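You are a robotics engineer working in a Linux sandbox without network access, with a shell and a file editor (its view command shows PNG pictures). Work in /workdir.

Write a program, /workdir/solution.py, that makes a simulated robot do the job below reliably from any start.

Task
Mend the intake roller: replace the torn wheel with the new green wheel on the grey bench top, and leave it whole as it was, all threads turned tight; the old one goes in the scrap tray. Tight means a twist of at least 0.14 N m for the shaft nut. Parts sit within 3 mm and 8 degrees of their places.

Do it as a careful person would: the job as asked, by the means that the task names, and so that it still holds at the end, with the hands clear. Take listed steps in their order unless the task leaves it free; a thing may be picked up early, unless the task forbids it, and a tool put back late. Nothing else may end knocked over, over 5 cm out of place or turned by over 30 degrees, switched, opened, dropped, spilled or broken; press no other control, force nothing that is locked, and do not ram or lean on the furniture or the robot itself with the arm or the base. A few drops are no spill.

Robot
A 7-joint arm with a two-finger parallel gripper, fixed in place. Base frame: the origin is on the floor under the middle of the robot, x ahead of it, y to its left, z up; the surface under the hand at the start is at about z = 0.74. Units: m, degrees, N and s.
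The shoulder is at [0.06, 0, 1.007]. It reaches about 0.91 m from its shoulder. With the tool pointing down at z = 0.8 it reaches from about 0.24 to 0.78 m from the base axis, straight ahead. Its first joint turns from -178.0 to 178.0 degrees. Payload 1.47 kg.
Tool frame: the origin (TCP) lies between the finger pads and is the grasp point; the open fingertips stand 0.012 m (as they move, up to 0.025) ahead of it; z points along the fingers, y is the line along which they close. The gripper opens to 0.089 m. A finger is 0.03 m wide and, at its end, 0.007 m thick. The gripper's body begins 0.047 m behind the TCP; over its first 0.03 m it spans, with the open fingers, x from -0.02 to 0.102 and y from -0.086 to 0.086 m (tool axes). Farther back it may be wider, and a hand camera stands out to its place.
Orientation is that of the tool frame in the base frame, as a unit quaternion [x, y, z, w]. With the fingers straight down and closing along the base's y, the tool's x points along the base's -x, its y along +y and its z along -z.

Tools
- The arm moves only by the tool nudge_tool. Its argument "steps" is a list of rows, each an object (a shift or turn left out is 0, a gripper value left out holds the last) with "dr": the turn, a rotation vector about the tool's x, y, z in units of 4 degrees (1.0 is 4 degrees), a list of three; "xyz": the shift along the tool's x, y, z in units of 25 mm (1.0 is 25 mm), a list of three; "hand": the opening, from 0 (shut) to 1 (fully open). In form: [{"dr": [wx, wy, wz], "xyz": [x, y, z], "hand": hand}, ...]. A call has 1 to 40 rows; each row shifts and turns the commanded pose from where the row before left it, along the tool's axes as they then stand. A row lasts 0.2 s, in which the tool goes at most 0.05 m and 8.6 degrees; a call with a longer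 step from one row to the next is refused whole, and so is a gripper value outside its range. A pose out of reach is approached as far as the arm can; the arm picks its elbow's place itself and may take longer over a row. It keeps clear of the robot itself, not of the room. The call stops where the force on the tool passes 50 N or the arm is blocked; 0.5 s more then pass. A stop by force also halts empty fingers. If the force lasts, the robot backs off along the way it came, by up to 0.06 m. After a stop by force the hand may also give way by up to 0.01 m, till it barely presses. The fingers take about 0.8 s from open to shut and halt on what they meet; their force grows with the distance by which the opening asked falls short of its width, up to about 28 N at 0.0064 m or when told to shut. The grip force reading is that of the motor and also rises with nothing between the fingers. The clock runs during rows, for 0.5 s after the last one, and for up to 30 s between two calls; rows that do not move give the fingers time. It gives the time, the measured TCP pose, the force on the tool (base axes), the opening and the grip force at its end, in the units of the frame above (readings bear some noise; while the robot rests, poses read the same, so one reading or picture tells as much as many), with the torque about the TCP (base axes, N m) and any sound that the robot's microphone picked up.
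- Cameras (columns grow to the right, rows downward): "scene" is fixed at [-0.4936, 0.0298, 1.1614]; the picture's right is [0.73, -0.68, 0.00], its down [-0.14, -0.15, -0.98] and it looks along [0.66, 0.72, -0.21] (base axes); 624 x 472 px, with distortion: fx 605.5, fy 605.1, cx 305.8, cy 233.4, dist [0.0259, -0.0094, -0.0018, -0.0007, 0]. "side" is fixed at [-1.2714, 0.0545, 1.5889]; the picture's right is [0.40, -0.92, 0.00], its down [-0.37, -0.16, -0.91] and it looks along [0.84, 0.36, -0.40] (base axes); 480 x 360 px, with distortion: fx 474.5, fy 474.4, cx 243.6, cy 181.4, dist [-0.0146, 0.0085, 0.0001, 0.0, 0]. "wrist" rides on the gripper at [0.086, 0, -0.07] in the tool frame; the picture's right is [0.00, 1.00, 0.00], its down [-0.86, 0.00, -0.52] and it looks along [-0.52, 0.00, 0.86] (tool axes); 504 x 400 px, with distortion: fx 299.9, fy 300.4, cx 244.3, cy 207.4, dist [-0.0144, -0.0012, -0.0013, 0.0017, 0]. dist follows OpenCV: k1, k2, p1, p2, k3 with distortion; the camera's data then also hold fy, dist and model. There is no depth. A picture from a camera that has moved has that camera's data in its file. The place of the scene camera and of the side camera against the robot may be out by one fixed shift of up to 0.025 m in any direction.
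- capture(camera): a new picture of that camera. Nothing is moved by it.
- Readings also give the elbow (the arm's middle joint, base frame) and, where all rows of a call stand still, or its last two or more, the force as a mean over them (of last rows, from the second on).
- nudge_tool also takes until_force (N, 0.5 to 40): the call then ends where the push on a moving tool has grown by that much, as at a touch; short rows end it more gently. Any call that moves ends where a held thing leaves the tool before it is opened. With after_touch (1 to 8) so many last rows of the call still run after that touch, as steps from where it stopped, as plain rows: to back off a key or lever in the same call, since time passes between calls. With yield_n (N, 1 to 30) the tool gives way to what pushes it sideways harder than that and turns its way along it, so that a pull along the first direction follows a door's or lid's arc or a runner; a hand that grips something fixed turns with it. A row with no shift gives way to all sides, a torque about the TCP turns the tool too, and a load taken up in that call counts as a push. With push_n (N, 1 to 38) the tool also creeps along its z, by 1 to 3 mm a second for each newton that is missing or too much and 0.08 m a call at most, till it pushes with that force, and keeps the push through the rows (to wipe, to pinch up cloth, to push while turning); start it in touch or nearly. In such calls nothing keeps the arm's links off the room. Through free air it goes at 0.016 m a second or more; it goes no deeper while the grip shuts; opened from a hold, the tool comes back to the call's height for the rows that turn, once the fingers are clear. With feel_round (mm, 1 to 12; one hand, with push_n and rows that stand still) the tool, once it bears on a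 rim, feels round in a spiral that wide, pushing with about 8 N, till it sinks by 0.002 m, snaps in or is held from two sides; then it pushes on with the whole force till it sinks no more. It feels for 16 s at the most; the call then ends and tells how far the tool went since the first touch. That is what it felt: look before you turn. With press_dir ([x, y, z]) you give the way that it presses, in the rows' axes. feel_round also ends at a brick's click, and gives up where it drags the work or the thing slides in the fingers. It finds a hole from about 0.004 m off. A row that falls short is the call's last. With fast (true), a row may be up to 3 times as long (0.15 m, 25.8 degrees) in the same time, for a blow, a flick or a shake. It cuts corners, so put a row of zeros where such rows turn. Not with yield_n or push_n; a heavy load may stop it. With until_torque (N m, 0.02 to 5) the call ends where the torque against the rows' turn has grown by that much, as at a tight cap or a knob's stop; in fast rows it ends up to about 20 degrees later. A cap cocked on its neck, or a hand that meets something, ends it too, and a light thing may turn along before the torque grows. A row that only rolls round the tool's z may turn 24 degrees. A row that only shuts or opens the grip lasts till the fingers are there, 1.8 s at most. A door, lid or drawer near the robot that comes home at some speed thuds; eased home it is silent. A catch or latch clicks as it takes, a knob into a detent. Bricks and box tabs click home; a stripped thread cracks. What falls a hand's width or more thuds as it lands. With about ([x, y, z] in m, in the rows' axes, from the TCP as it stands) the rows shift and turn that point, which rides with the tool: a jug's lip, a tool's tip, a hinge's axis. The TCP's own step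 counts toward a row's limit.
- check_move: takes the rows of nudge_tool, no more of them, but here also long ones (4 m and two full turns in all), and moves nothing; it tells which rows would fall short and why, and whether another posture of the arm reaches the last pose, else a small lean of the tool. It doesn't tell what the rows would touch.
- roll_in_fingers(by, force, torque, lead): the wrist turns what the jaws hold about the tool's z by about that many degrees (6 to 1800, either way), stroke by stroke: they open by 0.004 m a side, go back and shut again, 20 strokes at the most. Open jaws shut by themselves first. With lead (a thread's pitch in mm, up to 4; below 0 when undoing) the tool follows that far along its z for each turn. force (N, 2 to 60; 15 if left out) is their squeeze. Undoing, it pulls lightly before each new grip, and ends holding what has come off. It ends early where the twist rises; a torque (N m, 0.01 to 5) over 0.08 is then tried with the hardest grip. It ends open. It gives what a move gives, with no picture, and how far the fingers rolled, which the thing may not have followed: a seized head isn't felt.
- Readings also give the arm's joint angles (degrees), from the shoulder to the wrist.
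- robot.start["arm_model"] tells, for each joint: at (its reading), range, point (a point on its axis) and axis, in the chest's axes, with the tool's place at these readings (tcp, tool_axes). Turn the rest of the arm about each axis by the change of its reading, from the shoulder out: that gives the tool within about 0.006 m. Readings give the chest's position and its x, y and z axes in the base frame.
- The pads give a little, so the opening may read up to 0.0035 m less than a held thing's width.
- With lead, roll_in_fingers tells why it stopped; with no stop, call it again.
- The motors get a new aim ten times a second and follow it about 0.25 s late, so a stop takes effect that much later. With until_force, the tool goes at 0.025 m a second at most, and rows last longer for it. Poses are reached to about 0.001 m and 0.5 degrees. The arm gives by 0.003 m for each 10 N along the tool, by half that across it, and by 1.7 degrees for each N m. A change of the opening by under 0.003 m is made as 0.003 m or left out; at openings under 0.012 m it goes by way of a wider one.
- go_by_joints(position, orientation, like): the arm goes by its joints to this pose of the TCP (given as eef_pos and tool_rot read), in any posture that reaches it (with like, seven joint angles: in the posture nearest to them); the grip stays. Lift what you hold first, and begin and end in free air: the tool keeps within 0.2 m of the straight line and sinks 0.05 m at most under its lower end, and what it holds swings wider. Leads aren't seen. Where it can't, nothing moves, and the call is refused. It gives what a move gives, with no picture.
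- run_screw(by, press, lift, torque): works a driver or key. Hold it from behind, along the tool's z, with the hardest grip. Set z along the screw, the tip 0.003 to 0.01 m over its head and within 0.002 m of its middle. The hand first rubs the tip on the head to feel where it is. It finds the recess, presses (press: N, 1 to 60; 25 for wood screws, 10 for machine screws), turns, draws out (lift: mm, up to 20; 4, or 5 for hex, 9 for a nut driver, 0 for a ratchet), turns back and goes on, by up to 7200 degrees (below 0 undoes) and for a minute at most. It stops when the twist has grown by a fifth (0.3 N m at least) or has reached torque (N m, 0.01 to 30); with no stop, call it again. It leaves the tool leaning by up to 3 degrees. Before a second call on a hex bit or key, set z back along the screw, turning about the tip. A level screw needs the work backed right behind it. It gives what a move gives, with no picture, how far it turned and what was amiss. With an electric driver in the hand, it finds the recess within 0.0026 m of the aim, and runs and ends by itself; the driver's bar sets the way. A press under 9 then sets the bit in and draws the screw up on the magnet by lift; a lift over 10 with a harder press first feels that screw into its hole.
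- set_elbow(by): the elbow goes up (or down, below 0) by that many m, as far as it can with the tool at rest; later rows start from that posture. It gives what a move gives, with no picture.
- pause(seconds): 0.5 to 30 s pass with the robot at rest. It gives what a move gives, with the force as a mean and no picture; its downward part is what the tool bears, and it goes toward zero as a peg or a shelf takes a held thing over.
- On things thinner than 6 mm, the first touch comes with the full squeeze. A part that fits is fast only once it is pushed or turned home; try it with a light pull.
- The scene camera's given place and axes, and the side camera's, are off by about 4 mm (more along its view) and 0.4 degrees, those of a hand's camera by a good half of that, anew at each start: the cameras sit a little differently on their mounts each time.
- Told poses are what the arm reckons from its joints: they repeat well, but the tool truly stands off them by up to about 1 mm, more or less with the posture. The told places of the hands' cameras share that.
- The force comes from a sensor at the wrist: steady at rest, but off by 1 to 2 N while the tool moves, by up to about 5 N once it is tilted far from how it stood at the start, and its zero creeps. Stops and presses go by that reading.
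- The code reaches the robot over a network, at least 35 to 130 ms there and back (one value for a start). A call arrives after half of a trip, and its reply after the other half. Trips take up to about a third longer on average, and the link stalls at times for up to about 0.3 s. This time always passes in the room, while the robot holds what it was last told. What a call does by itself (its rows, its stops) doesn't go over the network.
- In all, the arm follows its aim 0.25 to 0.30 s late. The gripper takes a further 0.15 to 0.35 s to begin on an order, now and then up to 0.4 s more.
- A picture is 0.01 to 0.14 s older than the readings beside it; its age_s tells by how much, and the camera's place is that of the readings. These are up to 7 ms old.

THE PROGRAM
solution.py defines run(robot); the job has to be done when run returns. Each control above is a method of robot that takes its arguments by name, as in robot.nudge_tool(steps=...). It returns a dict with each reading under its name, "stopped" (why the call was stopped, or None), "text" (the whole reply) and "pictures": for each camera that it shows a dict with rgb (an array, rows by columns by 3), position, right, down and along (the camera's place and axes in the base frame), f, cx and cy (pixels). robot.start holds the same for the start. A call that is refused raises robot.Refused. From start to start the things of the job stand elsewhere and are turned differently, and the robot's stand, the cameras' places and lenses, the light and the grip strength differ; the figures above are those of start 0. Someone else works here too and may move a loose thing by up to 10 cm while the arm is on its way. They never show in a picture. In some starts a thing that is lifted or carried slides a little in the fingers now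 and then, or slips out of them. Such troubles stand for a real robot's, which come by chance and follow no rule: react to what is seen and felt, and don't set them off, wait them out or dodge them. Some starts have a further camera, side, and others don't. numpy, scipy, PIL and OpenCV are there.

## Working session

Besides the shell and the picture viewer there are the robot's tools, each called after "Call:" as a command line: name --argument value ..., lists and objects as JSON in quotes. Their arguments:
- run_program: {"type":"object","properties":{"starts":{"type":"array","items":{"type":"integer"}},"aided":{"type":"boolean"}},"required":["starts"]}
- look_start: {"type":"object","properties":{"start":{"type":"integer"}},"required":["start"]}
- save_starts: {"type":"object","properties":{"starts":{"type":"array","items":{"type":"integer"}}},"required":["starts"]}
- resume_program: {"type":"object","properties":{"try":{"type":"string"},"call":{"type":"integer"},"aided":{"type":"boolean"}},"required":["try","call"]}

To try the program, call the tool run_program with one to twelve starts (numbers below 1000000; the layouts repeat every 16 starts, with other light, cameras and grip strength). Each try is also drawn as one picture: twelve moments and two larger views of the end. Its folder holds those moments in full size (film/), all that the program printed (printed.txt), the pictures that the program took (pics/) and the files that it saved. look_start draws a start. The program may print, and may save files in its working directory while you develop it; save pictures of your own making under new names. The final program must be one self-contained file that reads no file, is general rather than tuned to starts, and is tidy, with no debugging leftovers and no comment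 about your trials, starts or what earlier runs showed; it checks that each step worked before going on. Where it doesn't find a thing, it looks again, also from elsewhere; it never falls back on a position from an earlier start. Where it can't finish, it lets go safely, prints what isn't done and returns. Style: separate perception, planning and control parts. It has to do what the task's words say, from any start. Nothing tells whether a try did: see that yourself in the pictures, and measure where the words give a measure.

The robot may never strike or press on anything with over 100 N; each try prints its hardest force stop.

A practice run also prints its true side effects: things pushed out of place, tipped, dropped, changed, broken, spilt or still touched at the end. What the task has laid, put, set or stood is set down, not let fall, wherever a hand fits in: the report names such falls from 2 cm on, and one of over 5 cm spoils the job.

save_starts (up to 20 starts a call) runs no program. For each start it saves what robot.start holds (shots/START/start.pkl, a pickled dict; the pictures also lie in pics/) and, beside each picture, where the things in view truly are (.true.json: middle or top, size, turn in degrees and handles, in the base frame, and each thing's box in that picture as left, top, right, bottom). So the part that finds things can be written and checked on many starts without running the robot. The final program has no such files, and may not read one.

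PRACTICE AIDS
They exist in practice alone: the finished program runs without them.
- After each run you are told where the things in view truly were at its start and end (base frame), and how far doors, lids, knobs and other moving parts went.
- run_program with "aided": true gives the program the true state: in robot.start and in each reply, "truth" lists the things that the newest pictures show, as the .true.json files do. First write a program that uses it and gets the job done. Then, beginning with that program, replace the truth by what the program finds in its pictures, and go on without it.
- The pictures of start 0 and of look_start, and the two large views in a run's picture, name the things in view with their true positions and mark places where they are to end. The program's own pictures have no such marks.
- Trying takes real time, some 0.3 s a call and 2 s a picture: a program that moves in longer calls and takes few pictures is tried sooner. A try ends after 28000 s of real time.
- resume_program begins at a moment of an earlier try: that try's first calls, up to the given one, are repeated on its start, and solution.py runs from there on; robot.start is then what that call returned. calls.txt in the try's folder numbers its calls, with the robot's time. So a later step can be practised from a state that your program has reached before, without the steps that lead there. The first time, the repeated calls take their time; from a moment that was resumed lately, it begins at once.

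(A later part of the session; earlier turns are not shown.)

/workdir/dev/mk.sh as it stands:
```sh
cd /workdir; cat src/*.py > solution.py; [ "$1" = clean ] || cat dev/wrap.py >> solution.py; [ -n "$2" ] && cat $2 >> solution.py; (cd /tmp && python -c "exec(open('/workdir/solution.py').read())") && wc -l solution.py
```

```bash
cd /workdir && cat src/g_job.py
```

```text
# ======================================================================
# The job
# ======================================================================

class Handler:
    """Takes parts, carries them and sets them down."""

    def __init__(self, robot):
        self.arm = Arm(robot)
        self.scout = Scout(self.arm)
        self.failed_grasps = []

    def holds(self, name):
        self.scout.follow_hand()
        return self.scout.held == name

    def load_height(self):
        """Of the held part's foot above the bench."""
        return self.arm.pose.outward(self.scout.in_hand.pose.p)[2] - self.scout.bench

    def lower(self, goal):
        """Feel straight down to a pose; tells whether it was reached. One stop alone may be the sensor's noise."""
        return any(not self.arm.feel(goal, 5) or self.arm.pose.p[2] < goal.p[2] + 0.002 for _ in range(2))

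    def carry(self, goal):
        obstacles = self.scout.obstacles(self.scout.held)
        self.arm.move(*low_route(self.arm.aim, goal, self.scout.in_hand, obstacles, self.scout.bench))

    def carry_before_roller(self, aside, tilt):
        """Carry the held part to a low place in front of the roller, with the hand at these angles."""
        base, obstacles = self.scout.base, self.scout.obstacles(self.scout.held)
        pose = Pose(base.p - FORECOURT * heading(bearing(base.p)), tool_axes(bearing(base.p) + aside, tilt))
        self.carry(pose.at_height(lowest_level(pose, self.scout.in_hand, obstacles, self.scout.bench)))

    def land(self, goal):
        """Lower the held part till it bears on something; tells whether that was at about the goal's height."""
        if self.lower(goal.shifted(UP * 0.006)):
            for _ in range(2):
                if self.arm.pose.p[2] > goal.p[2] + 0.001:
                    self.arm.feel(goal.shifted(-UP * 0.025), 3.5, 0.0012)
        return abs(self.arm.pose.p[2] - goal.p[2]) < 0.018

    def close_on(self, name, grasp, width):
        """Go down round a part with the open hand and grip it; the pads centre it and set it square to them."""
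        body = self.scout.things[name]
        self.scout.fallen.discard(name)
        reached = self.lower(grasp.shifted(UP * 0.001))
        if reached:
            self.arm.settle(grasp)
        if not reached or not self.arm.grip(width):
            self.scout.doubt(name)
            raise Setback(f"the fingers did not close on the {name}")
        closing, axis = self.arm.pose.R[:, 1], body.pose.axis
        square = axis - (axis @ closing) * closing if width == body.shape.width else (axis @ closing) * closing
        self.scout.attach(name, body.moved(-self.arm.pose.inward(body.middle)[1] * closing,
                                           turn_of(swing(axis, square / np.linalg.norm(square)))))

    def release(self, name, body):
        """Let go of a part that now rests as this body, and draw the hand up."""
        self.scout.held = None
        self.scout.things[name] = body
        self.arm.open(self.arm.opening + 2 * FREE_GAP)
        self.arm.move(self.arm.aim.shifted(UP * HOVER), stride=0.01)

    def inspect(self, view):
        """Measure how the held part sits in the fingers; tells whether the view showed it clearly."""
        self.scout.follow_hand()
        if not self.scout.held:
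            raise Setback("the part has left the fingers")
        body, score = locate_held(view, self.scout.things[self.scout.held])
        if score > SURE:
            self.scout.attach(self.scout.held, body)
        return score > SURE

    def plan_grasp(self, name):
        """The pose for taking a loose part, the width between the pads and the gap beside it; or None."""
        for options, width, gap in grasp_plans(self.scout.things[name]):
            grasp = self.scout.free_pose(shunning(options, self.failed_grasps), width + 2 * gap, name)
            if grasp:
                return grasp, width, gap
        return None

    def pick_up(self, name):
        body, plan = self.scout.things[name], self.plan_grasp(name)
        if not plan:
            self.scout.missing.add(name)
            raise Setback(f"the hand cannot get at the {name}")
        grasp, width, gap = plan
        self.failed_grasps.append(grasp)
        self.arm.open(width + 2 * gap)
        self.arm.travel(grasp.shifted(UP * HOVER))
        seen = self.scout.confirm(name, self.scout.look())
        if not seen or abs(self.scout.things[name].pose.axis @ body.pose.axis) < 0.96:
            raise Setback(f"the {name} is no longer as it was")
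        grasp = grasp.shifted(self.scout.things[name].middle - body.middle)
        self.arm.settle(grasp.shifted(UP * HOVER), within=0.002)
        self.close_on(name, grasp, width)
        self.failed_grasps.clear()
        self.arm.move(self.arm.aim.shifted(UP * HOVER), stride=0.01)

    def set_down(self, name, places):
        """Set the held part on the first of these places that the hand can get at; tells whether there was one."""
        opening = self.arm.opening + 2 * FREE_GAP
        for place in places:
            planned = self.scout.free_pose([(landing_pose(self.scout.in_hand, place, bearing(place) + aside), 0)
                                            for aside in range(-130, 131, 5)], opening, name)
            if planned:
                break
        else:
            return False
        self.carry(planned.shifted(UP * HOVER))
        view = self.scout.look()
        self.inspect(view)
        pose = landing_pose(self.scout.in_hand, place, azimuth_of(planned.R[:, 1]) + 90)
        if angle_between(pose.axis, planned.axis) > 8 and not self.scout.free_pose([(pose, 0)], opening, name):
            raise Setback(f"the {name} sits otherwise in the fingers")
        tray = self.scout.things["tray"]
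        if is_over(place, tray) and not (self.scout.confirm("tray", view)
                                         and span(self.scout.things["tray"].middle, tray.middle) < 0.006):
            raise Setback("the tray is no longer where it was")
        self.arm.move(pose.shifted(UP * HOVER))
        if not self.land(pose):
            raise Setback(f"the {name} did not come to rest where it should")
        self.release(name, Body(self.scout.in_hand.shape, pose @ self.scout.in_hand.pose).resting_on(place))
        if not self.scout.confirm(name, self.scout.look()):
            raise Setback(f"the {name} is not seen where it was set down")
        return True

    def free_places(self, name):
        """Places for a part on bench that has just been looked at."""
        def places():
            return parking_places(self.scout.things[name].shape, self.scout.map, self.scout.base,
                                  self.scout.bodies(name))

        self.scout.survey((places() or [self.scout.base.p])[0])
        return places()

    def park(self, name, places):
        if not self.set_down(name, places):
            raise Setback(f"there is no room for the {name}")

    def regrip(self, name):
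        """Stand the held part on free bench, as near upright as it will go, so that the step takes it anew."""
        places, obstacles = self.free_places(name), self.scout.obstacles(name)
        self.park(name, sorted(places, key=lambda place: not leaves_room_to_turn(place, obstacles, self.scout.bench)))
        raise Setback(f"the {name} needs a new grip")

    def sits_at(self, tilt, within):
        """Tell whether the held part is upright when the hand has about this tilt."""
        upright_at, lacking = resting_tilt(self.scout.in_hand)
        return not lacking and abs(upright_at - tilt) < within

    def recover(self):
        """After a setback: note where a part was lost, if one was, and get the hand clear."""
        self.scout.follow_hand()
        self.arm.back_off()

    def let_go(self):
        """Lower whatever is still held till it rests on something, open, and lift the hand."""
        if self.arm.load is not None:
            self.lower(self.arm.aim.at_height(self.scout.bench))
            self.arm.open(self.arm.opening + 2 * FREE_GAP)
        self.arm.back_off()


class Mender(Handler):
    """The steps of the repair. Each can be begun anew from whatever state a setback has left."""
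    STROKE = 250.0      # of the wrist on the nut, between two grips
    TIGHT = 0.22        # N m; the task asks for 0.14 at least

    def steps(self):
        """The steps in their order, each as (description, action)."""
        yield "find the roller", self.scout.measure_roller
        yield "find the scrap tray and the new wheel", self.scout.take_stock
        torn = self.scout.torn
        for name in reversed(NAMES[torn + 1:]):
            yield f"take off the {name}", partial(self.remove, name)
        yield "lay the torn wheel in the scrap tray", partial(self.scrap, NAMES[torn])
        for index, name in enumerate(["new wheel", *NAMES[torn + 1:-1]], torn):
            yield f"put on the {name}", partial(self.fit, name, index)
        yield "screw the nut on tight", self.fasten
        yield "see that the torn wheel is still in the tray", partial(self.scrap, NAMES[torn])
        yield "see that the roller is whole", self.check_roller

    def take(self, name):
        """Get hold of a part that has just been found."""
        if not self.scout.on_shaft(name):
            self.pick_up(name)
        elif name == "nut":
            self.unscrew()
        else:
            self.draw_off(name)

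    def draw_off(self, name):
        body = self.scout.things[name]
        grasp = grasp_pose(body, bearing(body.middle), WORK_TILT)
        self.arm.open(body.shape.width + 2 * SIDE_GAP)
        self.arm.travel(grasp.at_height(self.arm.safe_level))
        self.close_on(name, grasp, body.shape.width)
        clear = self.arm.aim.shifted(UP * (STUD_TOP + 0.004 - self.load_height()))
        if all(self.arm.feel(clear, 12, 0.005) for _ in range(3)):
            raise Setback(f"the {name} binds on the shaft")

    def remove(self, name):
        if not self.holds(name):
            body = self.scout.find(name)
            if not lies_in(body, self.scout.things["tray"]) and body.foot[2] < self.scout.bench + 0.01:
                return
        places = self.free_places(name)
        if not self.holds(name):
            self.take(name)
        self.park(name, places)

    def scrap(self, name):
        """Lay the torn wheel in the tray; if it has fallen in, lay it anew where the hand can get at it."""
        tray = self.scout.find("tray")
        if not self.holds(name):
            if lies_in(self.scout.find(name), tray) and not (name in self.scout.fallen and self.plan_grasp(name)):
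                return
            self.take(name)
        if not self.sits_at(20, 30) or not self.set_down(name, [tray.pose.p + UP * TRAY_FLOOR]):
            self.regrip(name)

    def bring_to_roller(self, name, tilt, within):
        """Carry the held part to the roller and see that it sits in the fingers as it must."""
        if not self.sits_at(tilt, within):
            self.regrip(name)
        self.carry_before_roller(0, LOOK_TILT)
        if self.arm.untwist():
            self.carry_before_roller(0, LOOK_TILT)
        self.arm.raise_elbow()
        if not (self.inspect(self.scout.look()) and self.sits_at(tilt, within)):
            self.regrip(name)

    def fit(self, name, index):
        if not self.holds(name):
            self.scout.find(name)
            self.take(name)
        self.bring_to_roller(name, WORK_TILT, 17)
        held = self.scout.in_hand
        pose_at = partial(threading_pose, held.pose, self.scout.base)
        above, seated = pose_at(STUD_TOP + 0.01), pose_at(SEATS[index] + 0.003)
        if clearance(seated, held.shape.width, self.scout.obstacles(name)) < 0.001 or not self.arm.reaches(seated):
            self.regrip(name)
        self.carry(above)
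        self.arm.settle(above, held.pose.p, 0.001)
        if not self.lower(pose_at(HEX_TOP + 0.002)) or not self.slide_home(pose_at(HEX_TOP + 0.002), SEATS[index]):
            raise Setback(f"the {name} does not go down the shaft")
        self.release(name, stack_body(self.scout.base, index))

    def slide_home(self, entry, seat):
        """Work the held part from the stud onto the hexagon and down to its seat; tells whether it got there."""
        foot, home = self.scout.in_hand.pose.p, seat + 0.003
        for twist in (0, 5, -5):
            start = entry.turned(turn(UP * twist), self.scout.base.p)
            if twist:
                if self.arm.feel(self.arm.aim.at_height(start.p[2]), 15, 0.005):
                    break
                self.arm.move(start)
            self.arm.settle(start, foot)
            self.arm.seek_hole(8)
            for _ in range(4):
                if home < self.load_height() < HEX_TOP - 0.006:
                    self.arm.wiggle(8, foot)
            if self.load_height() < home:
                return True
        return False

    def nut_height(self):
        """Of the nut's foot above the bench, as last known."""
        return self.scout.things["nut"].pose.p[2] - self.scout.bench

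    def grip_nut(self, height, aside):
        """Grip the nut on the stud, where its foot is at that height, with the wrist rolled to that side."""
        nut = Body(NUT, self.scout.base.shifted(UP * height))
        grasp = grasp_pose(nut, bearing(nut.middle) + aside, 0, TIP_GAP + 0.001)
        at_nut = self.holds("nut")
        self.scout.held = None
        self.scout.things["nut"] = nut
        self.arm.open(NUT.width + 2 * SIDE_GAP)
        if at_nut:
            self.arm.roll(hand_angles(self.arm.aim)[0] - aside)
        else:
            self.arm.travel(grasp.at_height(self.arm.safe_level))
        self.close_on("nut", grasp, NUT.width)

    def nut_is_caught(self):
        """Tell by a light pull whether the held nut is on its thread."""
        start = self.arm.pose.p[2]
        return self.arm.feel(self.arm.aim.shifted(UP * 0.01), 4, 0.0012) and self.arm.pose.p[2] < start + 0.003

    def unscrew(self):
        height = np.clip(self.nut_height(), SEATS[-1], STUD_TOP)
        while height < STUD_TOP + 0.002:
            self.grip_nut(height, -self.STROKE / 2)
            self.arm.roll(-self.STROKE, THREAD_PITCH)
            height += THREAD_PITCH * self.STROKE / 360
            if height > STUD_TOP - 0.004 and not self.nut_is_caught():
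                return self.carry_before_roller(self.STROKE / 2, 0)
        raise Setback("the nut has not come off its thread")

    def start_nut(self):
        """Set the held nut on the stud and give it its first turn."""
        self.bring_to_roller("nut", 0, 8)
        base, held = self.scout.base, self.scout.in_hand
        above = placing_pose(held, base.p + UP * (STUD_TOP + 0.004), bearing(base.p) + self.STROKE / 2)
        self.carry_before_roller(*hand_angles(above))
        self.carry(above.shifted(UP * 0.01))
        if not self.lower(above):
            raise Setback("the nut met something above the stud")
        self.arm.settle(above, held.pose.p)
        if not self.arm.feel(above.shifted(-UP * 0.012), 3.5, 0.001):
            raise Setback("the nut did not meet the stud")
        self.arm.seek_hole(5)
        start = self.arm.aim.shifted(-UP * 0.001)
        self.arm.move(*[start.turned(turn(-UP * angle), base.p).shifted(-UP * THREAD_PITCH * angle / 360)
                        for angle in np.linspace(0, self.STROKE, 11)[1:]])
        if not self.nut_is_caught():
            raise Setback("the nut has not caught its thread")

    def fasten(self):
        caught = False
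        if not self.holds("nut"):
            self.scout.find("nut")
            if self.scout.on_shaft("nut"):
                self.grip_nut(self.nut_height(), 0)
                caught = self.nut_is_caught()
            else:
                self.pick_up("nut")
        if not caught:
            self.start_nut()
        height = np.clip(self.load_height(), SEATS[-1], STUD_TOP)
        for _ in range(14):
            self.grip_nut(height, self.STROKE / 2)
            if self.arm.roll(self.STROKE, THREAD_PITCH, until_torque=0.1) and self.tighten(height):
                return self.release("nut", stack_body(self.scout.base, len(STACK) - 1))
            height = max(height - THREAD_PITCH * self.STROKE / 360, SEATS[-1])
        raise Setback("the nut does not come tight")

    def tighten(self, height):
        """Turn the nut on by small steps; tells whether it came tight."""
        self.grip_nut(height, 30)
        tight_steps = 0
        for _ in range(35):
            self.arm.roll(2, sweep=2)
            tight_steps += self.arm.twist >= self.TIGHT
            if tight_steps == 3:
                return True
        return False

    def check_roller(self):
        """The nut is down on a full stack only if all that is below it sits as it should."""
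        if not self.scout.find_on_shaft("nut") or abs(self.nut_height() - SEATS[-1]) > 0.003:
            raise Setback("the nut is not seen in its place")


def persist(description, action, handler, patience):
    """Do a step, beginning it anew after each setback; tells whether it got done."""
    spent = 0
    while spent < patience:
        try:
            if spent:
                handler.recover()
            action()
            return True
        except (Setback, handler.arm.robot.Refused) as setback:
            print(f"Trying to {description}: {setback}.")
            spent += getattr(setback, "weight", 1)
    return False


def run(robot):
    mender = Mender(robot)
    for description, action in mender.steps():
        if not persist(description, action, mender, 24):
            print(f"Not done: {description}, and all that follows it.")
            persist("let go", mender.let_go, mender, 2)
            return
    print("The roller is mended.")
```

```bash
cd /workdir && sh dev/mk.sh clean && awk 'length>120' solution.py | wc -l && (python -m pyflakes solution.py 2>&1 | head); grep -n -i -E "truth|pickle|open\(.*['\"]w|debug|start[0-9]" solution.py | head; cp solution.py dev/solution_027.py; rm -rf dev/src_027; cp -r src dev/src_027; tail -30 runs/026_start78/printed.txt | cut -c1-200; ls runs/026_start78 | head -20
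```

```text
1969 solution.py
0
python3.13: No module named pyflakes
[171 v20] INJECT upper spacer [ 283.6 -462.5  824. ]
[174 v20] part has left fingers.
[233 v29] INJECT new wheel [ 521.7 -403.9  971.9]
[236 v29] part has left fingers.
[281 v37] new wheel needs a new grip.
[314 v42] new wheel needs a new grip.
[337 v45] INJECT new wheel [ 351.1 -407.6  909.9]
[340 v45] part has left fingers.
[407 v58] hand cannot get at upper spacer.
[422 v61] hand cannot get at upper spacer.
[437 v64] hand cannot get at upper spacer.
[452 v67] hand cannot get at upper spacer.
[467 v70] hand cannot get at upper spacer.
[482 v73] hand cannot get at upper spacer.
[752 v127] Not done: put on upper spacer, and all that follows it.
calls.txt
film
film.png
log.txt
pics
printed.txt
solution.py
v1.pkl
v10.pkl
v100.pkl
v101.pkl
v102.pkl
v103.pkl
v104.pkl
v105.pkl
v106.pkl
v107.pkl
v108.pkl
v109.pkl
v11.pkl
```

Call:
run_program --starts '[200000,200017,200034,200051,200068,200085,200102,200119,200136,200153,200170,200187]'

```text
start 200000: the program ran to its end; ended at 742 s after 402 calls; force stops 0; side effects: none; picture: runs/027_start200000/film.png
truly, at the start (base frame, m): roller pulley middle [0.018, 0.665, 0.778], turned 0.0 degrees; green wheel middle [0.018, 0.665, 0.797], turned 0.0 degrees; hex spacer middle [0.018, 0.665, 0.818], turned 0.0 degrees; green wheel middle [0.164, 0.619, 0.751], turned 108.0 degrees; hex spacer middle [0.018, 0.665, 0.86], turned 0.0 degrees; green wheel middle [0.018, 0.665, 0.88], turned 0.0 degrees; shaft collar middle [0.018, 0.665, 0.897], turned 0.0 degrees; shaft nut middle [0.018, 0.665, 0.912], turned 0.0 degrees; torn wheel middle [0.018, 0.665, 0.839], turned 0.0 degrees; scrap tray top [0.353, 0.672, 0.744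], turned -6.0 degrees
truly, at the end (base frame, m): roller pulley middle [0.018, 0.665, 0.778], turned 0.0 degrees; green wheel middle [0.018, 0.665, 0.797], turned 0.0 degrees; hex spacer middle [0.018, 0.665, 0.818], turned 0.0 degrees; green wheel middle [0.018, 0.665, 0.839], turned 120.0 degrees; hex spacer middle [0.018, 0.665, 0.859], turned 1.0 degrees; green wheel middle [0.018, 0.665, 0.88], turned 0.0 degrees; shaft collar middle [0.018, 0.665, 0.897], turned 0.0 degrees; shaft nut middle [0.018, 0.665, 0.912], turned 92.0 degrees; torn wheel middle [0.353, 0.672, 0.755], turned -7.0 degrees; intake roller leaflet middle [-0.092, 0.891, 0.873], turned 5.0 degrees; guard nut middle [-0.271, 0.64, 0.758], turned 0.0 degrees; guard nut middle [-0.321, 0.64, 0.758], turned 0.0 degrees; scrap tray middle [0.353, 0.672, 0.76], turned -6.0 degrees; fuse guard middle [-0.346, 0.716, 0.763], turned 0.0 degrees; guard board middle [-0.346, 0.68, 0.751], turned 0.0 degrees; white standoff middle [-0.371, 0.64, 0.768], turned 0.0 degrees
The roller is mended.

start 200017: the program ran to its end; ended at 683 s after 404 calls; force stops 0; side effects: none; picture: runs/027_start200017/film.png
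truly, at the start (base frame, m): roller pulley middle [0.528, -0.412, 0.778], turned -135.0 degrees; green wheel middle [0.528, -0.412, 0.797], turned -135.0 degrees; hex spacer middle [0.528, -0.412, 0.818], turned -135.0 degrees; green wheel middle [0.441, -0.533, 0.751], turned -137.0 degrees; hex spacer middle [0.528, -0.412, 0.86], turned -135.0 degrees; green wheel middle [0.528, -0.412, 0.88], turned -135.0 degrees; shaft collar middle [0.528, -0.412, 0.897], turned -135.0 degrees; shaft nut middle [0.528, -0.412, 0.912], turned -135.0 degrees; torn wheel middle [0.528, -0.412, 0.839], turned -135.0 degrees; scrap tray top [0.315, -0.625, 0.744], turned -105.0 degrees
truly, at the end (base frame, m): roller pulley middle [0.529, -0.412, 0.778], turned -135.0 degrees; green wheel middle [0.529, -0.412, 0.797], turned -135.0 degrees; hex spacer middle [0.529, -0.412, 0.818], turned -135.0 degrees; green wheel middle [0.529, -0.412, 0.839], turned -135.0 degrees; hex spacer middle [0.529, -0.412, 0.859], turned -136.0 degrees; green wheel middle [0.529, -0.412, 0.88], turned -135.0 degrees; shaft collar middle [0.528, -0.412, 0.897], turned -133.0 degrees; shaft nut middle [0.528, -0.412, 0.912], turned -48.0 degrees; torn wheel middle [0.316, -0.626, 0.755], turned 162.0 degrees; intake roller leaflet middle [0.696, -0.633, 0.873], turned -145.0 degrees; guard nut middle [0.715, -0.19, 0.758], turned -135.0 degrees; scrap tray middle [0.315, -0.626, 0.76], turned -105.0 degrees; guard nut middle [0.751, -0.155, 0.758], turned -135.0 degrees; fuse guard middle [0.822, -0.191, 0.763], turned -135.0 degrees; guard board middle [0.797, -0.165, 0.751], turned -135.0 degrees; white standoff middle [0.786, -0.119, 0.768], turned -135.0 degrees
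The roller is mended.

start 200034: the program ran to its end; ended at 778 s after 430 calls; force stops 0; side effects: none; picture: runs/027_start200034/film.png
truly, at the start (base frame, m): roller pulley middle [0.565, 0.183, 0.778], turned -90.0 degrees; green wheel middle [0.565, 0.183, 0.797], turned -90.0 degrees; hex spacer middle [0.565, 0.183, 0.818], turned -90.0 degrees; green wheel middle [0.471, 0.166, 0.751], turned 107.0 degrees; hex spacer middle [0.565, 0.183, 0.86], turned -90.0 degrees; green wheel middle [0.565, 0.183, 0.88], turned -90.0 degrees; shaft collar middle [0.565, 0.183, 0.897], turned -90.0 degrees; shaft nut middle [0.565, 0.183, 0.912], turned -90.0 degrees; torn wheel middle [0.565, 0.183, 0.839], turned -90.0 degrees; scrap tray top [0.499, -0.091, 0.744], turned -8.0 degrees; scrap tray middle [0.499, -0.091, 0.76], turned -8.0 degrees
truly, at the end (base frame, m): roller pulley middle [0.565, 0.183, 0.778], turned -90.0 degrees; green wheel middle [0.565, 0.183, 0.797], turned -90.0 degrees; hex spacer middle [0.565, 0.183, 0.818], turned -90.0 degrees; green wheel middle [0.565, 0.183, 0.839], turned 90.0 degrees; hex spacer middle [0.565, 0.183, 0.859], turned -90.0 degrees; green wheel middle [0.565, 0.183, 0.88], turned -89.0 degrees; shaft collar middle [0.565, 0.183, 0.897], turned -90.0 degrees; shaft nut middle [0.565, 0.183, 0.912], turned 3.0 degrees; torn wheel middle [0.499, -0.092, 0.755], turned -116.0 degrees; scrap tray top [0.499, -0.091, 0.744], turned -8.0 degrees; intake roller leaflet middle [0.78, 0.164, 0.873], turned -75.0 degrees; scrap tray middle [0.499, -0.091, 0.76], turned -8.0 degrees; guard nut middle [0.54, 0.472, 0.758], turned -90.0 degrees; guard nut middle [0.54, 0.522, 0.758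], turned -90.0 degrees; fuse guard middle [0.616, 0.547, 0.763], turned -90.0 degrees; guard board middle [0.58, 0.547, 0.751], turned -90.0 degrees
Trying to put on the top wheel: the top wheel is no longer as it was.
The roller is mended.

start 200051: the program ran to its end; ended at 725 s after 425 calls; force stops 0; side effects: none; picture: runs/027_start200051/film.png
truly, at the start (base frame, m): roller pulley middle [0.168, 0.615, 0.778], turned 0.0 degrees; green wheel middle [0.168, 0.615, 0.797], turned 0.0 degrees; hex spacer middle [0.168, 0.615, 0.818], turned 0.0 degrees; green wheel middle [0.236, 0.708, 0.751], turned -99.0 degrees; hex spacer middle [0.168, 0.615, 0.86], turned 0.0 degrees; green wheel middle [0.168, 0.615, 0.88], turned 0.0 degrees; shaft collar middle [0.168, 0.615, 0.897], turned 0.0 degrees; shaft nut middle [0.168, 0.615, 0.912], turned 0.0 degrees; torn wheel middle [0.168, 0.615, 0.839], turned 0.0 degrees; scrap tray top [0.361, 0.54, 0.744], turned -23.0 degrees; guard nut middle [-0.121, 0.59, 0.758], turned 0.0 degrees
truly, at the end (base frame, m): roller pulley middle [0.168, 0.615, 0.778], turned 0.0 degrees; green wheel middle [0.168, 0.615, 0.797], turned 0.0 degrees; hex spacer middle [0.168, 0.615, 0.818], turned 0.0 degrees; green wheel middle [0.168, 0.615, 0.839], turned 180.0 degrees; hex spacer middle [0.168, 0.615, 0.86], turned -1.0 degrees; green wheel middle [0.168, 0.615, 0.88], turned 0.0 degrees; shaft collar middle [0.168, 0.615, 0.897], turned 0.0 degrees; shaft nut middle [0.168, 0.615, 0.912], turned 95.0 degrees; torn wheel middle [0.36, 0.541, 0.755], turned -14.0 degrees; scrap tray top [0.361, 0.54, 0.744], turned -23.0 degrees; scrap tray middle [0.361, 0.54, 0.76], turned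 -23.0 degrees; intake roller leaflet middle [0.291, 0.897, 0.873], turned -14.0 degrees; guard nut middle [-0.121, 0.59, 0.758], turned 0.0 degrees; guard nut middle [-0.171, 0.59, 0.758], turned 0.0 degrees; fuse guard middle [-0.196, 0.666, 0.763], turned 0.0 degrees; guard board middle [-0.196, 0.63, 0.751], turned 0.0 degrees
Trying to put on the collar: the fingers did not close on the collar.
The roller is mended.

start 200068: the program ran to its end; ended at 680 s after 399 calls; force stops 0; side effects: none; picture: runs/027_start200068/film.png
truly, at the start (base frame, m): roller pulley middle [0.665, 0.183, 0.778], turned -90.0 degrees; green wheel middle [0.665, 0.183, 0.797], turned -90.0 degrees; hex spacer middle [0.665, 0.183, 0.818], turned -90.0 degrees; green wheel middle [0.628, 0.019, 0.751], turned -46.0 degrees; hex spacer middle [0.665, 0.183, 0.86], turned -90.0 degrees; green wheel middle [0.665, 0.183, 0.88], turned -90.0 degrees; shaft collar middle [0.665, 0.183, 0.897], turned -90.0 degrees; shaft nut middle [0.665, 0.183, 0.912], turned -90.0 degrees; torn wheel middle [0.665, 0.183, 0.839], turned -90.0 degrees; scrap tray top [0.613, -0.121, 0.744], turned -69.0 degrees
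truly, at the end (base frame, m): roller pulley middle [0.665, 0.183, 0.778], turned -90.0 degrees; green wheel middle [0.665, 0.183, 0.797], turned -90.0 degrees; hex spacer middle [0.665, 0.183, 0.818], turned -90.0 degrees; green wheel middle [0.665, 0.183, 0.839], turned -30.0 degrees; hex spacer middle [0.665, 0.183, 0.86], turned -90.0 degrees; green wheel middle [0.665, 0.183, 0.88], turned -90.0 degrees; shaft collar middle [0.665, 0.183, 0.897], turned -90.0 degrees; shaft nut middle [0.665, 0.183, 0.912], turned -1.0 degrees; torn wheel middle [0.613, -0.122, 0.755], turned -84.0 degrees; scrap tray top [0.613, -0.121, 0.744], turned -69.0 degrees; intake roller leaflet middle [0.91, 0.249, 0.873], turned -97.0 degrees; guard nut middle [0.64, 0.472, 0.758], turned -90.0 degrees; scrap tray middle [0.613, -0.121, 0.76], turned -69.0 degrees; guard nut middle [0.64, 0.522, 0.758], turned -90.0 degrees; fuse guard middle [0.716, 0.547, 0.763], turned -90.0 degrees; guard board middle [0.68, 0.547, 0.751], turned -90.0 degrees
The roller is mended.

start 200085: the program ran to its end; ended at 739 s after 434 calls; force stops 0; side effects: none; picture: runs/027_start200085/film.png
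truly, at the start (base frame, m): roller pulley middle [0.483, 0.458, 0.778], turned -45.0 degrees; green wheel middle [0.483, 0.458, 0.797], turned -45.0 degrees; hex spacer middle [0.483, 0.458, 0.818], turned -45.0 degrees; green wheel middle [0.382, 0.503, 0.751], turned -24.0 degrees; hex spacer middle [0.483, 0.458, 0.86], turned -45.0 degrees; green wheel middle [0.483, 0.458, 0.88], turned -45.0 degrees; shaft collar middle [0.483, 0.458, 0.897], turned -45.0 degrees; shaft nut middle [0.483, 0.458, 0.912], turned -45.0 degrees; torn wheel middle [0.483, 0.458, 0.839], turned -45.0 degrees; scrap tray top [0.635, 0.227, 0.744], turned 4.0 degrees
truly, at the end (base frame, m): roller pulley middle [0.483, 0.458, 0.778], turned -45.0 degrees; green wheel middle [0.483, 0.458, 0.797], turned -45.0 degrees; hex spacer middle [0.483, 0.458, 0.818], turned -45.0 degrees; green wheel middle [0.483, 0.458, 0.839], turned 15.0 degrees; hex spacer middle [0.483, 0.458, 0.86], turned -45.0 degrees; green wheel middle [0.483, 0.458, 0.88], turned -45.0 degrees; shaft collar middle [0.483, 0.458, 0.897], turned -45.0 degrees; shaft nut middle [0.483, 0.458, 0.912], turned 47.0 degrees; torn wheel middle [0.634, 0.227, 0.755], turned -85.0 degrees; scrap tray top [0.635, 0.227, 0.744], turned 4.0 degrees; intake roller leaflet middle [0.638, 0.564, 0.873], turned -53.0 degrees; scrap tray middle [0.635, 0.227, 0.76], turned 4.0 degrees; guard nut middle [0.261, 0.645, 0.758], turned -45.0 degrees; guard nut middle [0.225, 0.68, 0.758], turned -45.0 degrees; fuse guard middle [0.261, 0.751, 0.763], turned -45.0 degrees; guard board middle [0.236, 0.726, 0.751], turned -45.0 degrees
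Trying to put on the upper spacer: the upper spacer is no longer as it was.
The roller is mended.

start 200102: the program ran to its end; ended at 747 s after 430 calls; force stops 0; side effects: none; picture: runs/027_start200102/film.png
truly, at the start (base frame, m): roller pulley middle [0.387, -0.483, 0.778], turned -135.0 degrees; green wheel middle [0.387, -0.483, 0.797], turned -135.0 degrees; hex spacer middle [0.387, -0.483, 0.818], turned -135.0 degrees; green wheel middle [0.347, -0.618, 0.751], turned 27.0 degrees; hex spacer middle [0.387, -0.483, 0.86], turned -135.0 degrees; green wheel middle [0.387, -0.483, 0.88], turned -135.0 degrees; shaft collar middle [0.387, -0.483, 0.897], turned -135.0 degrees; shaft nut middle [0.387, -0.483, 0.912], turned -135.0 degrees; torn wheel middle [0.387, -0.483, 0.839], turned -135.0 degrees; scrap tray top [0.21, -0.73, 0.744], turned -126.0 degrees
truly, at the end (base frame, m): roller pulley middle [0.387, -0.483, 0.778], turned -135.0 degrees; green wheel middle [0.387, -0.483, 0.797], turned -135.0 degrees; hex spacer middle [0.387, -0.483, 0.818], turned -135.0 degrees; green wheel middle [0.387, -0.483, 0.839], turned 45.0 degrees; hex spacer middle [0.387, -0.483, 0.859], turned -135.0 degrees; green wheel middle [0.387, -0.483, 0.88], turned -135.0 degrees; shaft collar middle [0.387, -0.483, 0.897], turned -135.0 degrees; shaft nut middle [0.387, -0.483, 0.912], turned -59.0 degrees; torn wheel middle [0.211, -0.73, 0.755], turned -117.0 degrees; intake roller leaflet middle [0.654, -0.612, 0.873], turned -135.0 degrees; guard nut middle [0.574, -0.261, 0.758], turned -135.0 degrees; scrap tray middle [0.21, -0.73, 0.76], turned -126.0 degrees; guard nut middle [0.609, -0.225, 0.758], turned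 -135.0 degrees; fuse guard middle [0.681, -0.261, 0.763], turned -135.0 degrees; guard board middle [0.655, -0.236, 0.751], turned -135.0 degrees; white standoff middle [0.644, -0.19, 0.768], turned -135.0 degrees
Trying to put on the upper spacer: the upper spacer is no longer as it was.
The roller is mended.

start 200119: the program ran to its end; ended at 711 s after 400 calls; force stops 0; side effects: none; picture: runs/027_start200119/film.png
truly, at the start (base frame, m): roller pulley middle [0.665, 0.183, 0.778], turned -90.0 degrees; green wheel middle [0.665, 0.183, 0.797], turned -90.0 degrees; hex spacer middle [0.665, 0.183, 0.818], turned -90.0 degrees; green wheel middle [0.767, 0.14, 0.751], turned 34.0 degrees; hex spacer middle [0.665, 0.183, 0.86], turned -90.0 degrees; green wheel middle [0.665, 0.183, 0.88], turned -90.0 degrees; shaft collar middle [0.665, 0.183, 0.897], turned -90.0 degrees; shaft nut middle [0.665, 0.183, 0.912], turned -90.0 degrees; torn wheel middle [0.665, 0.183, 0.839], turned -90.0 degrees; scrap tray top [0.65, -0.129, 0.744], turned -57.0 degrees
truly, at the end (base frame, m): roller pulley middle [0.665, 0.183, 0.778], turned -90.0 degrees; green wheel middle [0.665, 0.183, 0.797], turned -90.0 degrees; hex spacer middle [0.665, 0.183, 0.818], turned -90.0 degrees; green wheel middle [0.665, 0.183, 0.839], turned -30.0 degrees; hex spacer middle [0.665, 0.183, 0.859], turned -89.0 degrees; green wheel middle [0.665, 0.183, 0.88], turned -90.0 degrees; shaft collar middle [0.665, 0.183, 0.897], turned -91.0 degrees; shaft nut middle [0.665, 0.183, 0.912], turned 1.0 degrees; torn wheel middle [0.649, -0.13, 0.755], turned -74.0 degrees; scrap tray top [0.651, -0.129, 0.744], turned -57.0 degrees; intake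 roller leaflet middle [0.962, 0.233, 0.873], turned -94.0 degrees; guard nut middle [0.64, 0.472, 0.758], turned -90.0 degrees; scrap tray middle [0.651, -0.129, 0.76], turned -57.0 degrees; guard nut middle [0.64, 0.522, 0.758], turned -90.0 degrees; fuse guard middle [0.716, 0.547, 0.763], turned -90.0 degrees; guard board middle [0.68, 0.547, 0.751], turned -90.0 degrees
The roller is mended.

start 200136: the program ran to its end; ended at 752 s after 436 calls; force stops 0; side effects: none; picture: runs/027_start200136/film.png
truly, at the start (base frame, m): roller pulley middle [0.483, 0.458, 0.778], turned -45.0 degrees; green wheel middle [0.483, 0.458, 0.797], turned -45.0 degrees; hex spacer middle [0.483, 0.458, 0.818], turned -45.0 degrees; green wheel middle [0.53, 0.541, 0.751], turned -51.0 degrees; hex spacer middle [0.483, 0.458, 0.86], turned -45.0 degrees; green wheel middle [0.483, 0.458, 0.88], turned -45.0 degrees; shaft collar middle [0.483, 0.458, 0.897], turned -45.0 degrees; shaft nut middle [0.483, 0.458, 0.912], turned -45.0 degrees; torn wheel middle [0.483, 0.458, 0.839], turned -45.0 degrees; scrap tray top [0.605, 0.304, 0.744], turned 76.0 degrees
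truly, at the end (base frame, m): roller pulley middle [0.482, 0.458, 0.778], turned -45.0 degrees; green wheel middle [0.482, 0.458, 0.797], turned -45.0 degrees; hex spacer middle [0.482, 0.458, 0.818], turned -45.0 degrees; green wheel middle [0.483, 0.458, 0.839], turned -45.0 degrees; hex spacer middle [0.483, 0.458, 0.859], turned -44.0 degrees; green wheel middle [0.483, 0.458, 0.88], turned -45.0 degrees; shaft collar middle [0.482, 0.458, 0.897], turned -45.0 degrees; shaft nut middle [0.483, 0.458, 0.912], turned 44.0 degrees; torn wheel middle [0.606, 0.304, 0.755], turned -18.0 degrees; scrap tray top [0.606, 0.304, 0.744], turned 76.0 degrees; scrap tray middle [0.606, 0.304, 0.76], turned 76.0 degrees; intake roller leaflet middle [0.649, 0.67, 0.873], turned -51.0 degrees; guard nut middle [0.261, 0.645, 0.758], turned -45.0 degrees; guard nut middle [0.225, 0.68, 0.758], turned -45.0 degrees; fuse guard middle [0.261, 0.751, 0.763], turned -45.0 degrees; guard board middle [0.236, 0.726, 0.751], turned -45.0 degrees
Trying to put on the new wheel: the new wheel needs a new grip.
The roller is mended.

start 200153: the program ran to its end; ended at 718 s after 405 calls; force stops 0; side effects: none; picture: runs/027_start200153/film.png
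truly, at the start (base frame, m): roller pulley middle [0.528, -0.341, 0.778], turned -135.0 degrees; green wheel middle [0.528, -0.341, 0.797], turned -135.0 degrees; hex spacer middle [0.528, -0.341, 0.818], turned -135.0 degrees; green wheel middle [0.438, -0.464, 0.751], turned -1.0 degrees; hex spacer middle [0.528, -0.341, 0.86], turned -135.0 degrees; green wheel middle [0.528, -0.341, 0.88], turned -135.0 degrees; shaft collar middle [0.528, -0.341, 0.897], turned -135.0 degrees; shaft nut middle [0.528, -0.341, 0.912], turned -135.0 degrees; torn wheel middle [0.528, -0.341, 0.839], turned -135.0 degrees
truly, at the end (base frame, m): roller pulley middle [0.529, -0.341, 0.778], turned -135.0 degrees; green wheel middle [0.529, -0.341, 0.797], turned -135.0 degrees; hex spacer middle [0.529, -0.341, 0.818], turned -135.0 degrees; green wheel middle [0.529, -0.341, 0.839], turned -16.0 degrees; hex spacer middle [0.529, -0.341, 0.859], turned -136.0 degrees; green wheel middle [0.529, -0.341, 0.88], turned -135.0 degrees; shaft collar middle [0.529, -0.341, 0.897], turned -134.0 degrees; shaft nut middle [0.528, -0.341, 0.912], turned -51.0 degrees; torn wheel middle [0.366, -0.61, 0.755], turned -172.0 degrees; intake roller leaflet middle [0.726, -0.485, 0.873], turned -136.0 degrees; guard nut middle [0.715, -0.119, 0.758], turned -135.0 degrees; scrap tray middle [0.365, -0.609, 0.76], turned -165.0 degrees; guard nut middle [0.751, -0.084, 0.758], turned -135.0 degrees; fuse guard middle [0.822, -0.12, 0.763], turned -135.0 degrees; guard board middle [0.797, -0.095, 0.751], turned -135.0 degrees; white standoff middle [0.786, -0.049, 0.768], turned -135.0 degrees
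The roller is mended.

start 200170: the program ran to its end; ended at 765 s after 435 calls; force stops 0; side effects: none; picture: runs/027_start200170/film.png
truly, at the start (base frame, m): roller pulley middle [0.599, -0.341, 0.778], turned -135.0 degrees; green wheel middle [0.599, -0.341, 0.797], turned -135.0 degrees; hex spacer middle [0.599, -0.341, 0.818], turned -135.0 degrees; green wheel middle [0.529, -0.479, 0.751], turned -18.0 degrees; hex spacer middle [0.599, -0.341, 0.86], turned -135.0 degrees; green wheel middle [0.599, -0.341, 0.88], turned -135.0 degrees; shaft collar middle [0.599, -0.341, 0.897], turned -135.0 degrees; shaft nut middle [0.599, -0.341, 0.912], turned -135.0 degrees; torn wheel middle [0.599, -0.341, 0.839], turned -135.0 degrees; scrap tray top [0.425, -0.556, 0.744], turned -143.0 degrees
truly, at the end (base frame, m): roller pulley middle [0.599, -0.342, 0.778], turned -135.0 degrees; green wheel middle [0.599, -0.342, 0.797], turned -135.0 degrees; hex spacer middle [0.599, -0.342, 0.818], turned -135.0 degrees; green wheel middle [0.599, -0.341, 0.839], turned 45.0 degrees; hex spacer middle [0.599, -0.341, 0.859], turned -136.0 degrees; green wheel middle [0.599, -0.341, 0.88], turned -136.0 degrees; shaft collar middle [0.599, -0.341, 0.897], turned -135.0 degrees; shaft nut middle [0.599, -0.341, 0.912], turned 31.0 degrees; torn wheel middle [0.424, -0.557, 0.755], turned -154.0 degrees; scrap tray top [0.425, -0.557, 0.744], turned -143.0 degrees; intake roller leaflet middle [0.728, -0.629, 0.873], turned -136.0 degrees; scrap tray middle [0.425, -0.557, 0.76], turned -143.0 degrees; guard nut middle [0.786, -0.119, 0.758], turned -135.0 degrees; guard nut middle [0.821, -0.084, 0.758], turned -135.0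 degrees; fuse guard middle [0.893, -0.12, 0.763], turned -135.0 degrees; guard board middle [0.867, -0.095, 0.751], turned -135.0 degrees
Trying to take off the nut: the part has left the fingers.
Trying to put on the top wheel: the top wheel is no longer as it was.
The roller is mended.

start 200187: the program ran to its end; ended at 738 s after 404 calls; force stops 0; side effects: none; picture: runs/027_start200187/film.png
truly, at the start (base frame, m): roller pulley middle [0.458, -0.483, 0.778], turned -135.0 degrees; green wheel middle [0.458, -0.483, 0.797], turned -135.0 degrees; hex spacer middle [0.458, -0.483, 0.818], turned -135.0 degrees; green wheel middle [0.438, -0.602, 0.751], turned 124.0 degrees; hex spacer middle [0.458, -0.483, 0.86], turned -135.0 degrees; green wheel middle [0.458, -0.483, 0.88], turned -135.0 degrees; shaft collar middle [0.458, -0.483, 0.897], turned -135.0 degrees; shaft nut middle [0.458, -0.483, 0.912], turned -135.0 degrees; torn wheel middle [0.458, -0.483, 0.839], turned -135.0 degrees; scrap tray top [0.24, -0.744, 0.744], turned -120.0 degrees
truly, at the end (base frame, m): roller pulley middle [0.458, -0.483, 0.778], turned -135.0 degrees; green wheel middle [0.458, -0.483, 0.797], turned -135.0 degrees; hex spacer middle [0.458, -0.483, 0.818], turned -135.0 degrees; green wheel middle [0.458, -0.483, 0.839], turned 105.0 degrees; hex spacer middle [0.458, -0.483, 0.86], turned -135.0 degrees; green wheel middle [0.458, -0.483, 0.88], turned -135.0 degrees; shaft collar middle [0.458, -0.483, 0.897], turned -134.0 degrees; shaft nut middle [0.458, -0.483, 0.912], turned -47.0 degrees; torn wheel middle [0.239, -0.744, 0.755], turned -116.0 degrees; scrap tray top [0.24, -0.744, 0.744], turned -120.0 degrees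; intake roller leaflet middle [0.604, -0.69, 0.873], turned -139.0 degrees; guard nut middle [0.644, -0.261, 0.758], turned -135.0 degrees; scrap tray middle [0.24, -0.744, 0.76], turned -120.0 degrees; fuse guard middle [0.751, -0.261, 0.763], turned -135.0 degrees; guard board middle [0.726, -0.236, 0.751], turned -135.0 degrees
Trying to take off the collar: the part has left the fingers.
The roller is mended.
```

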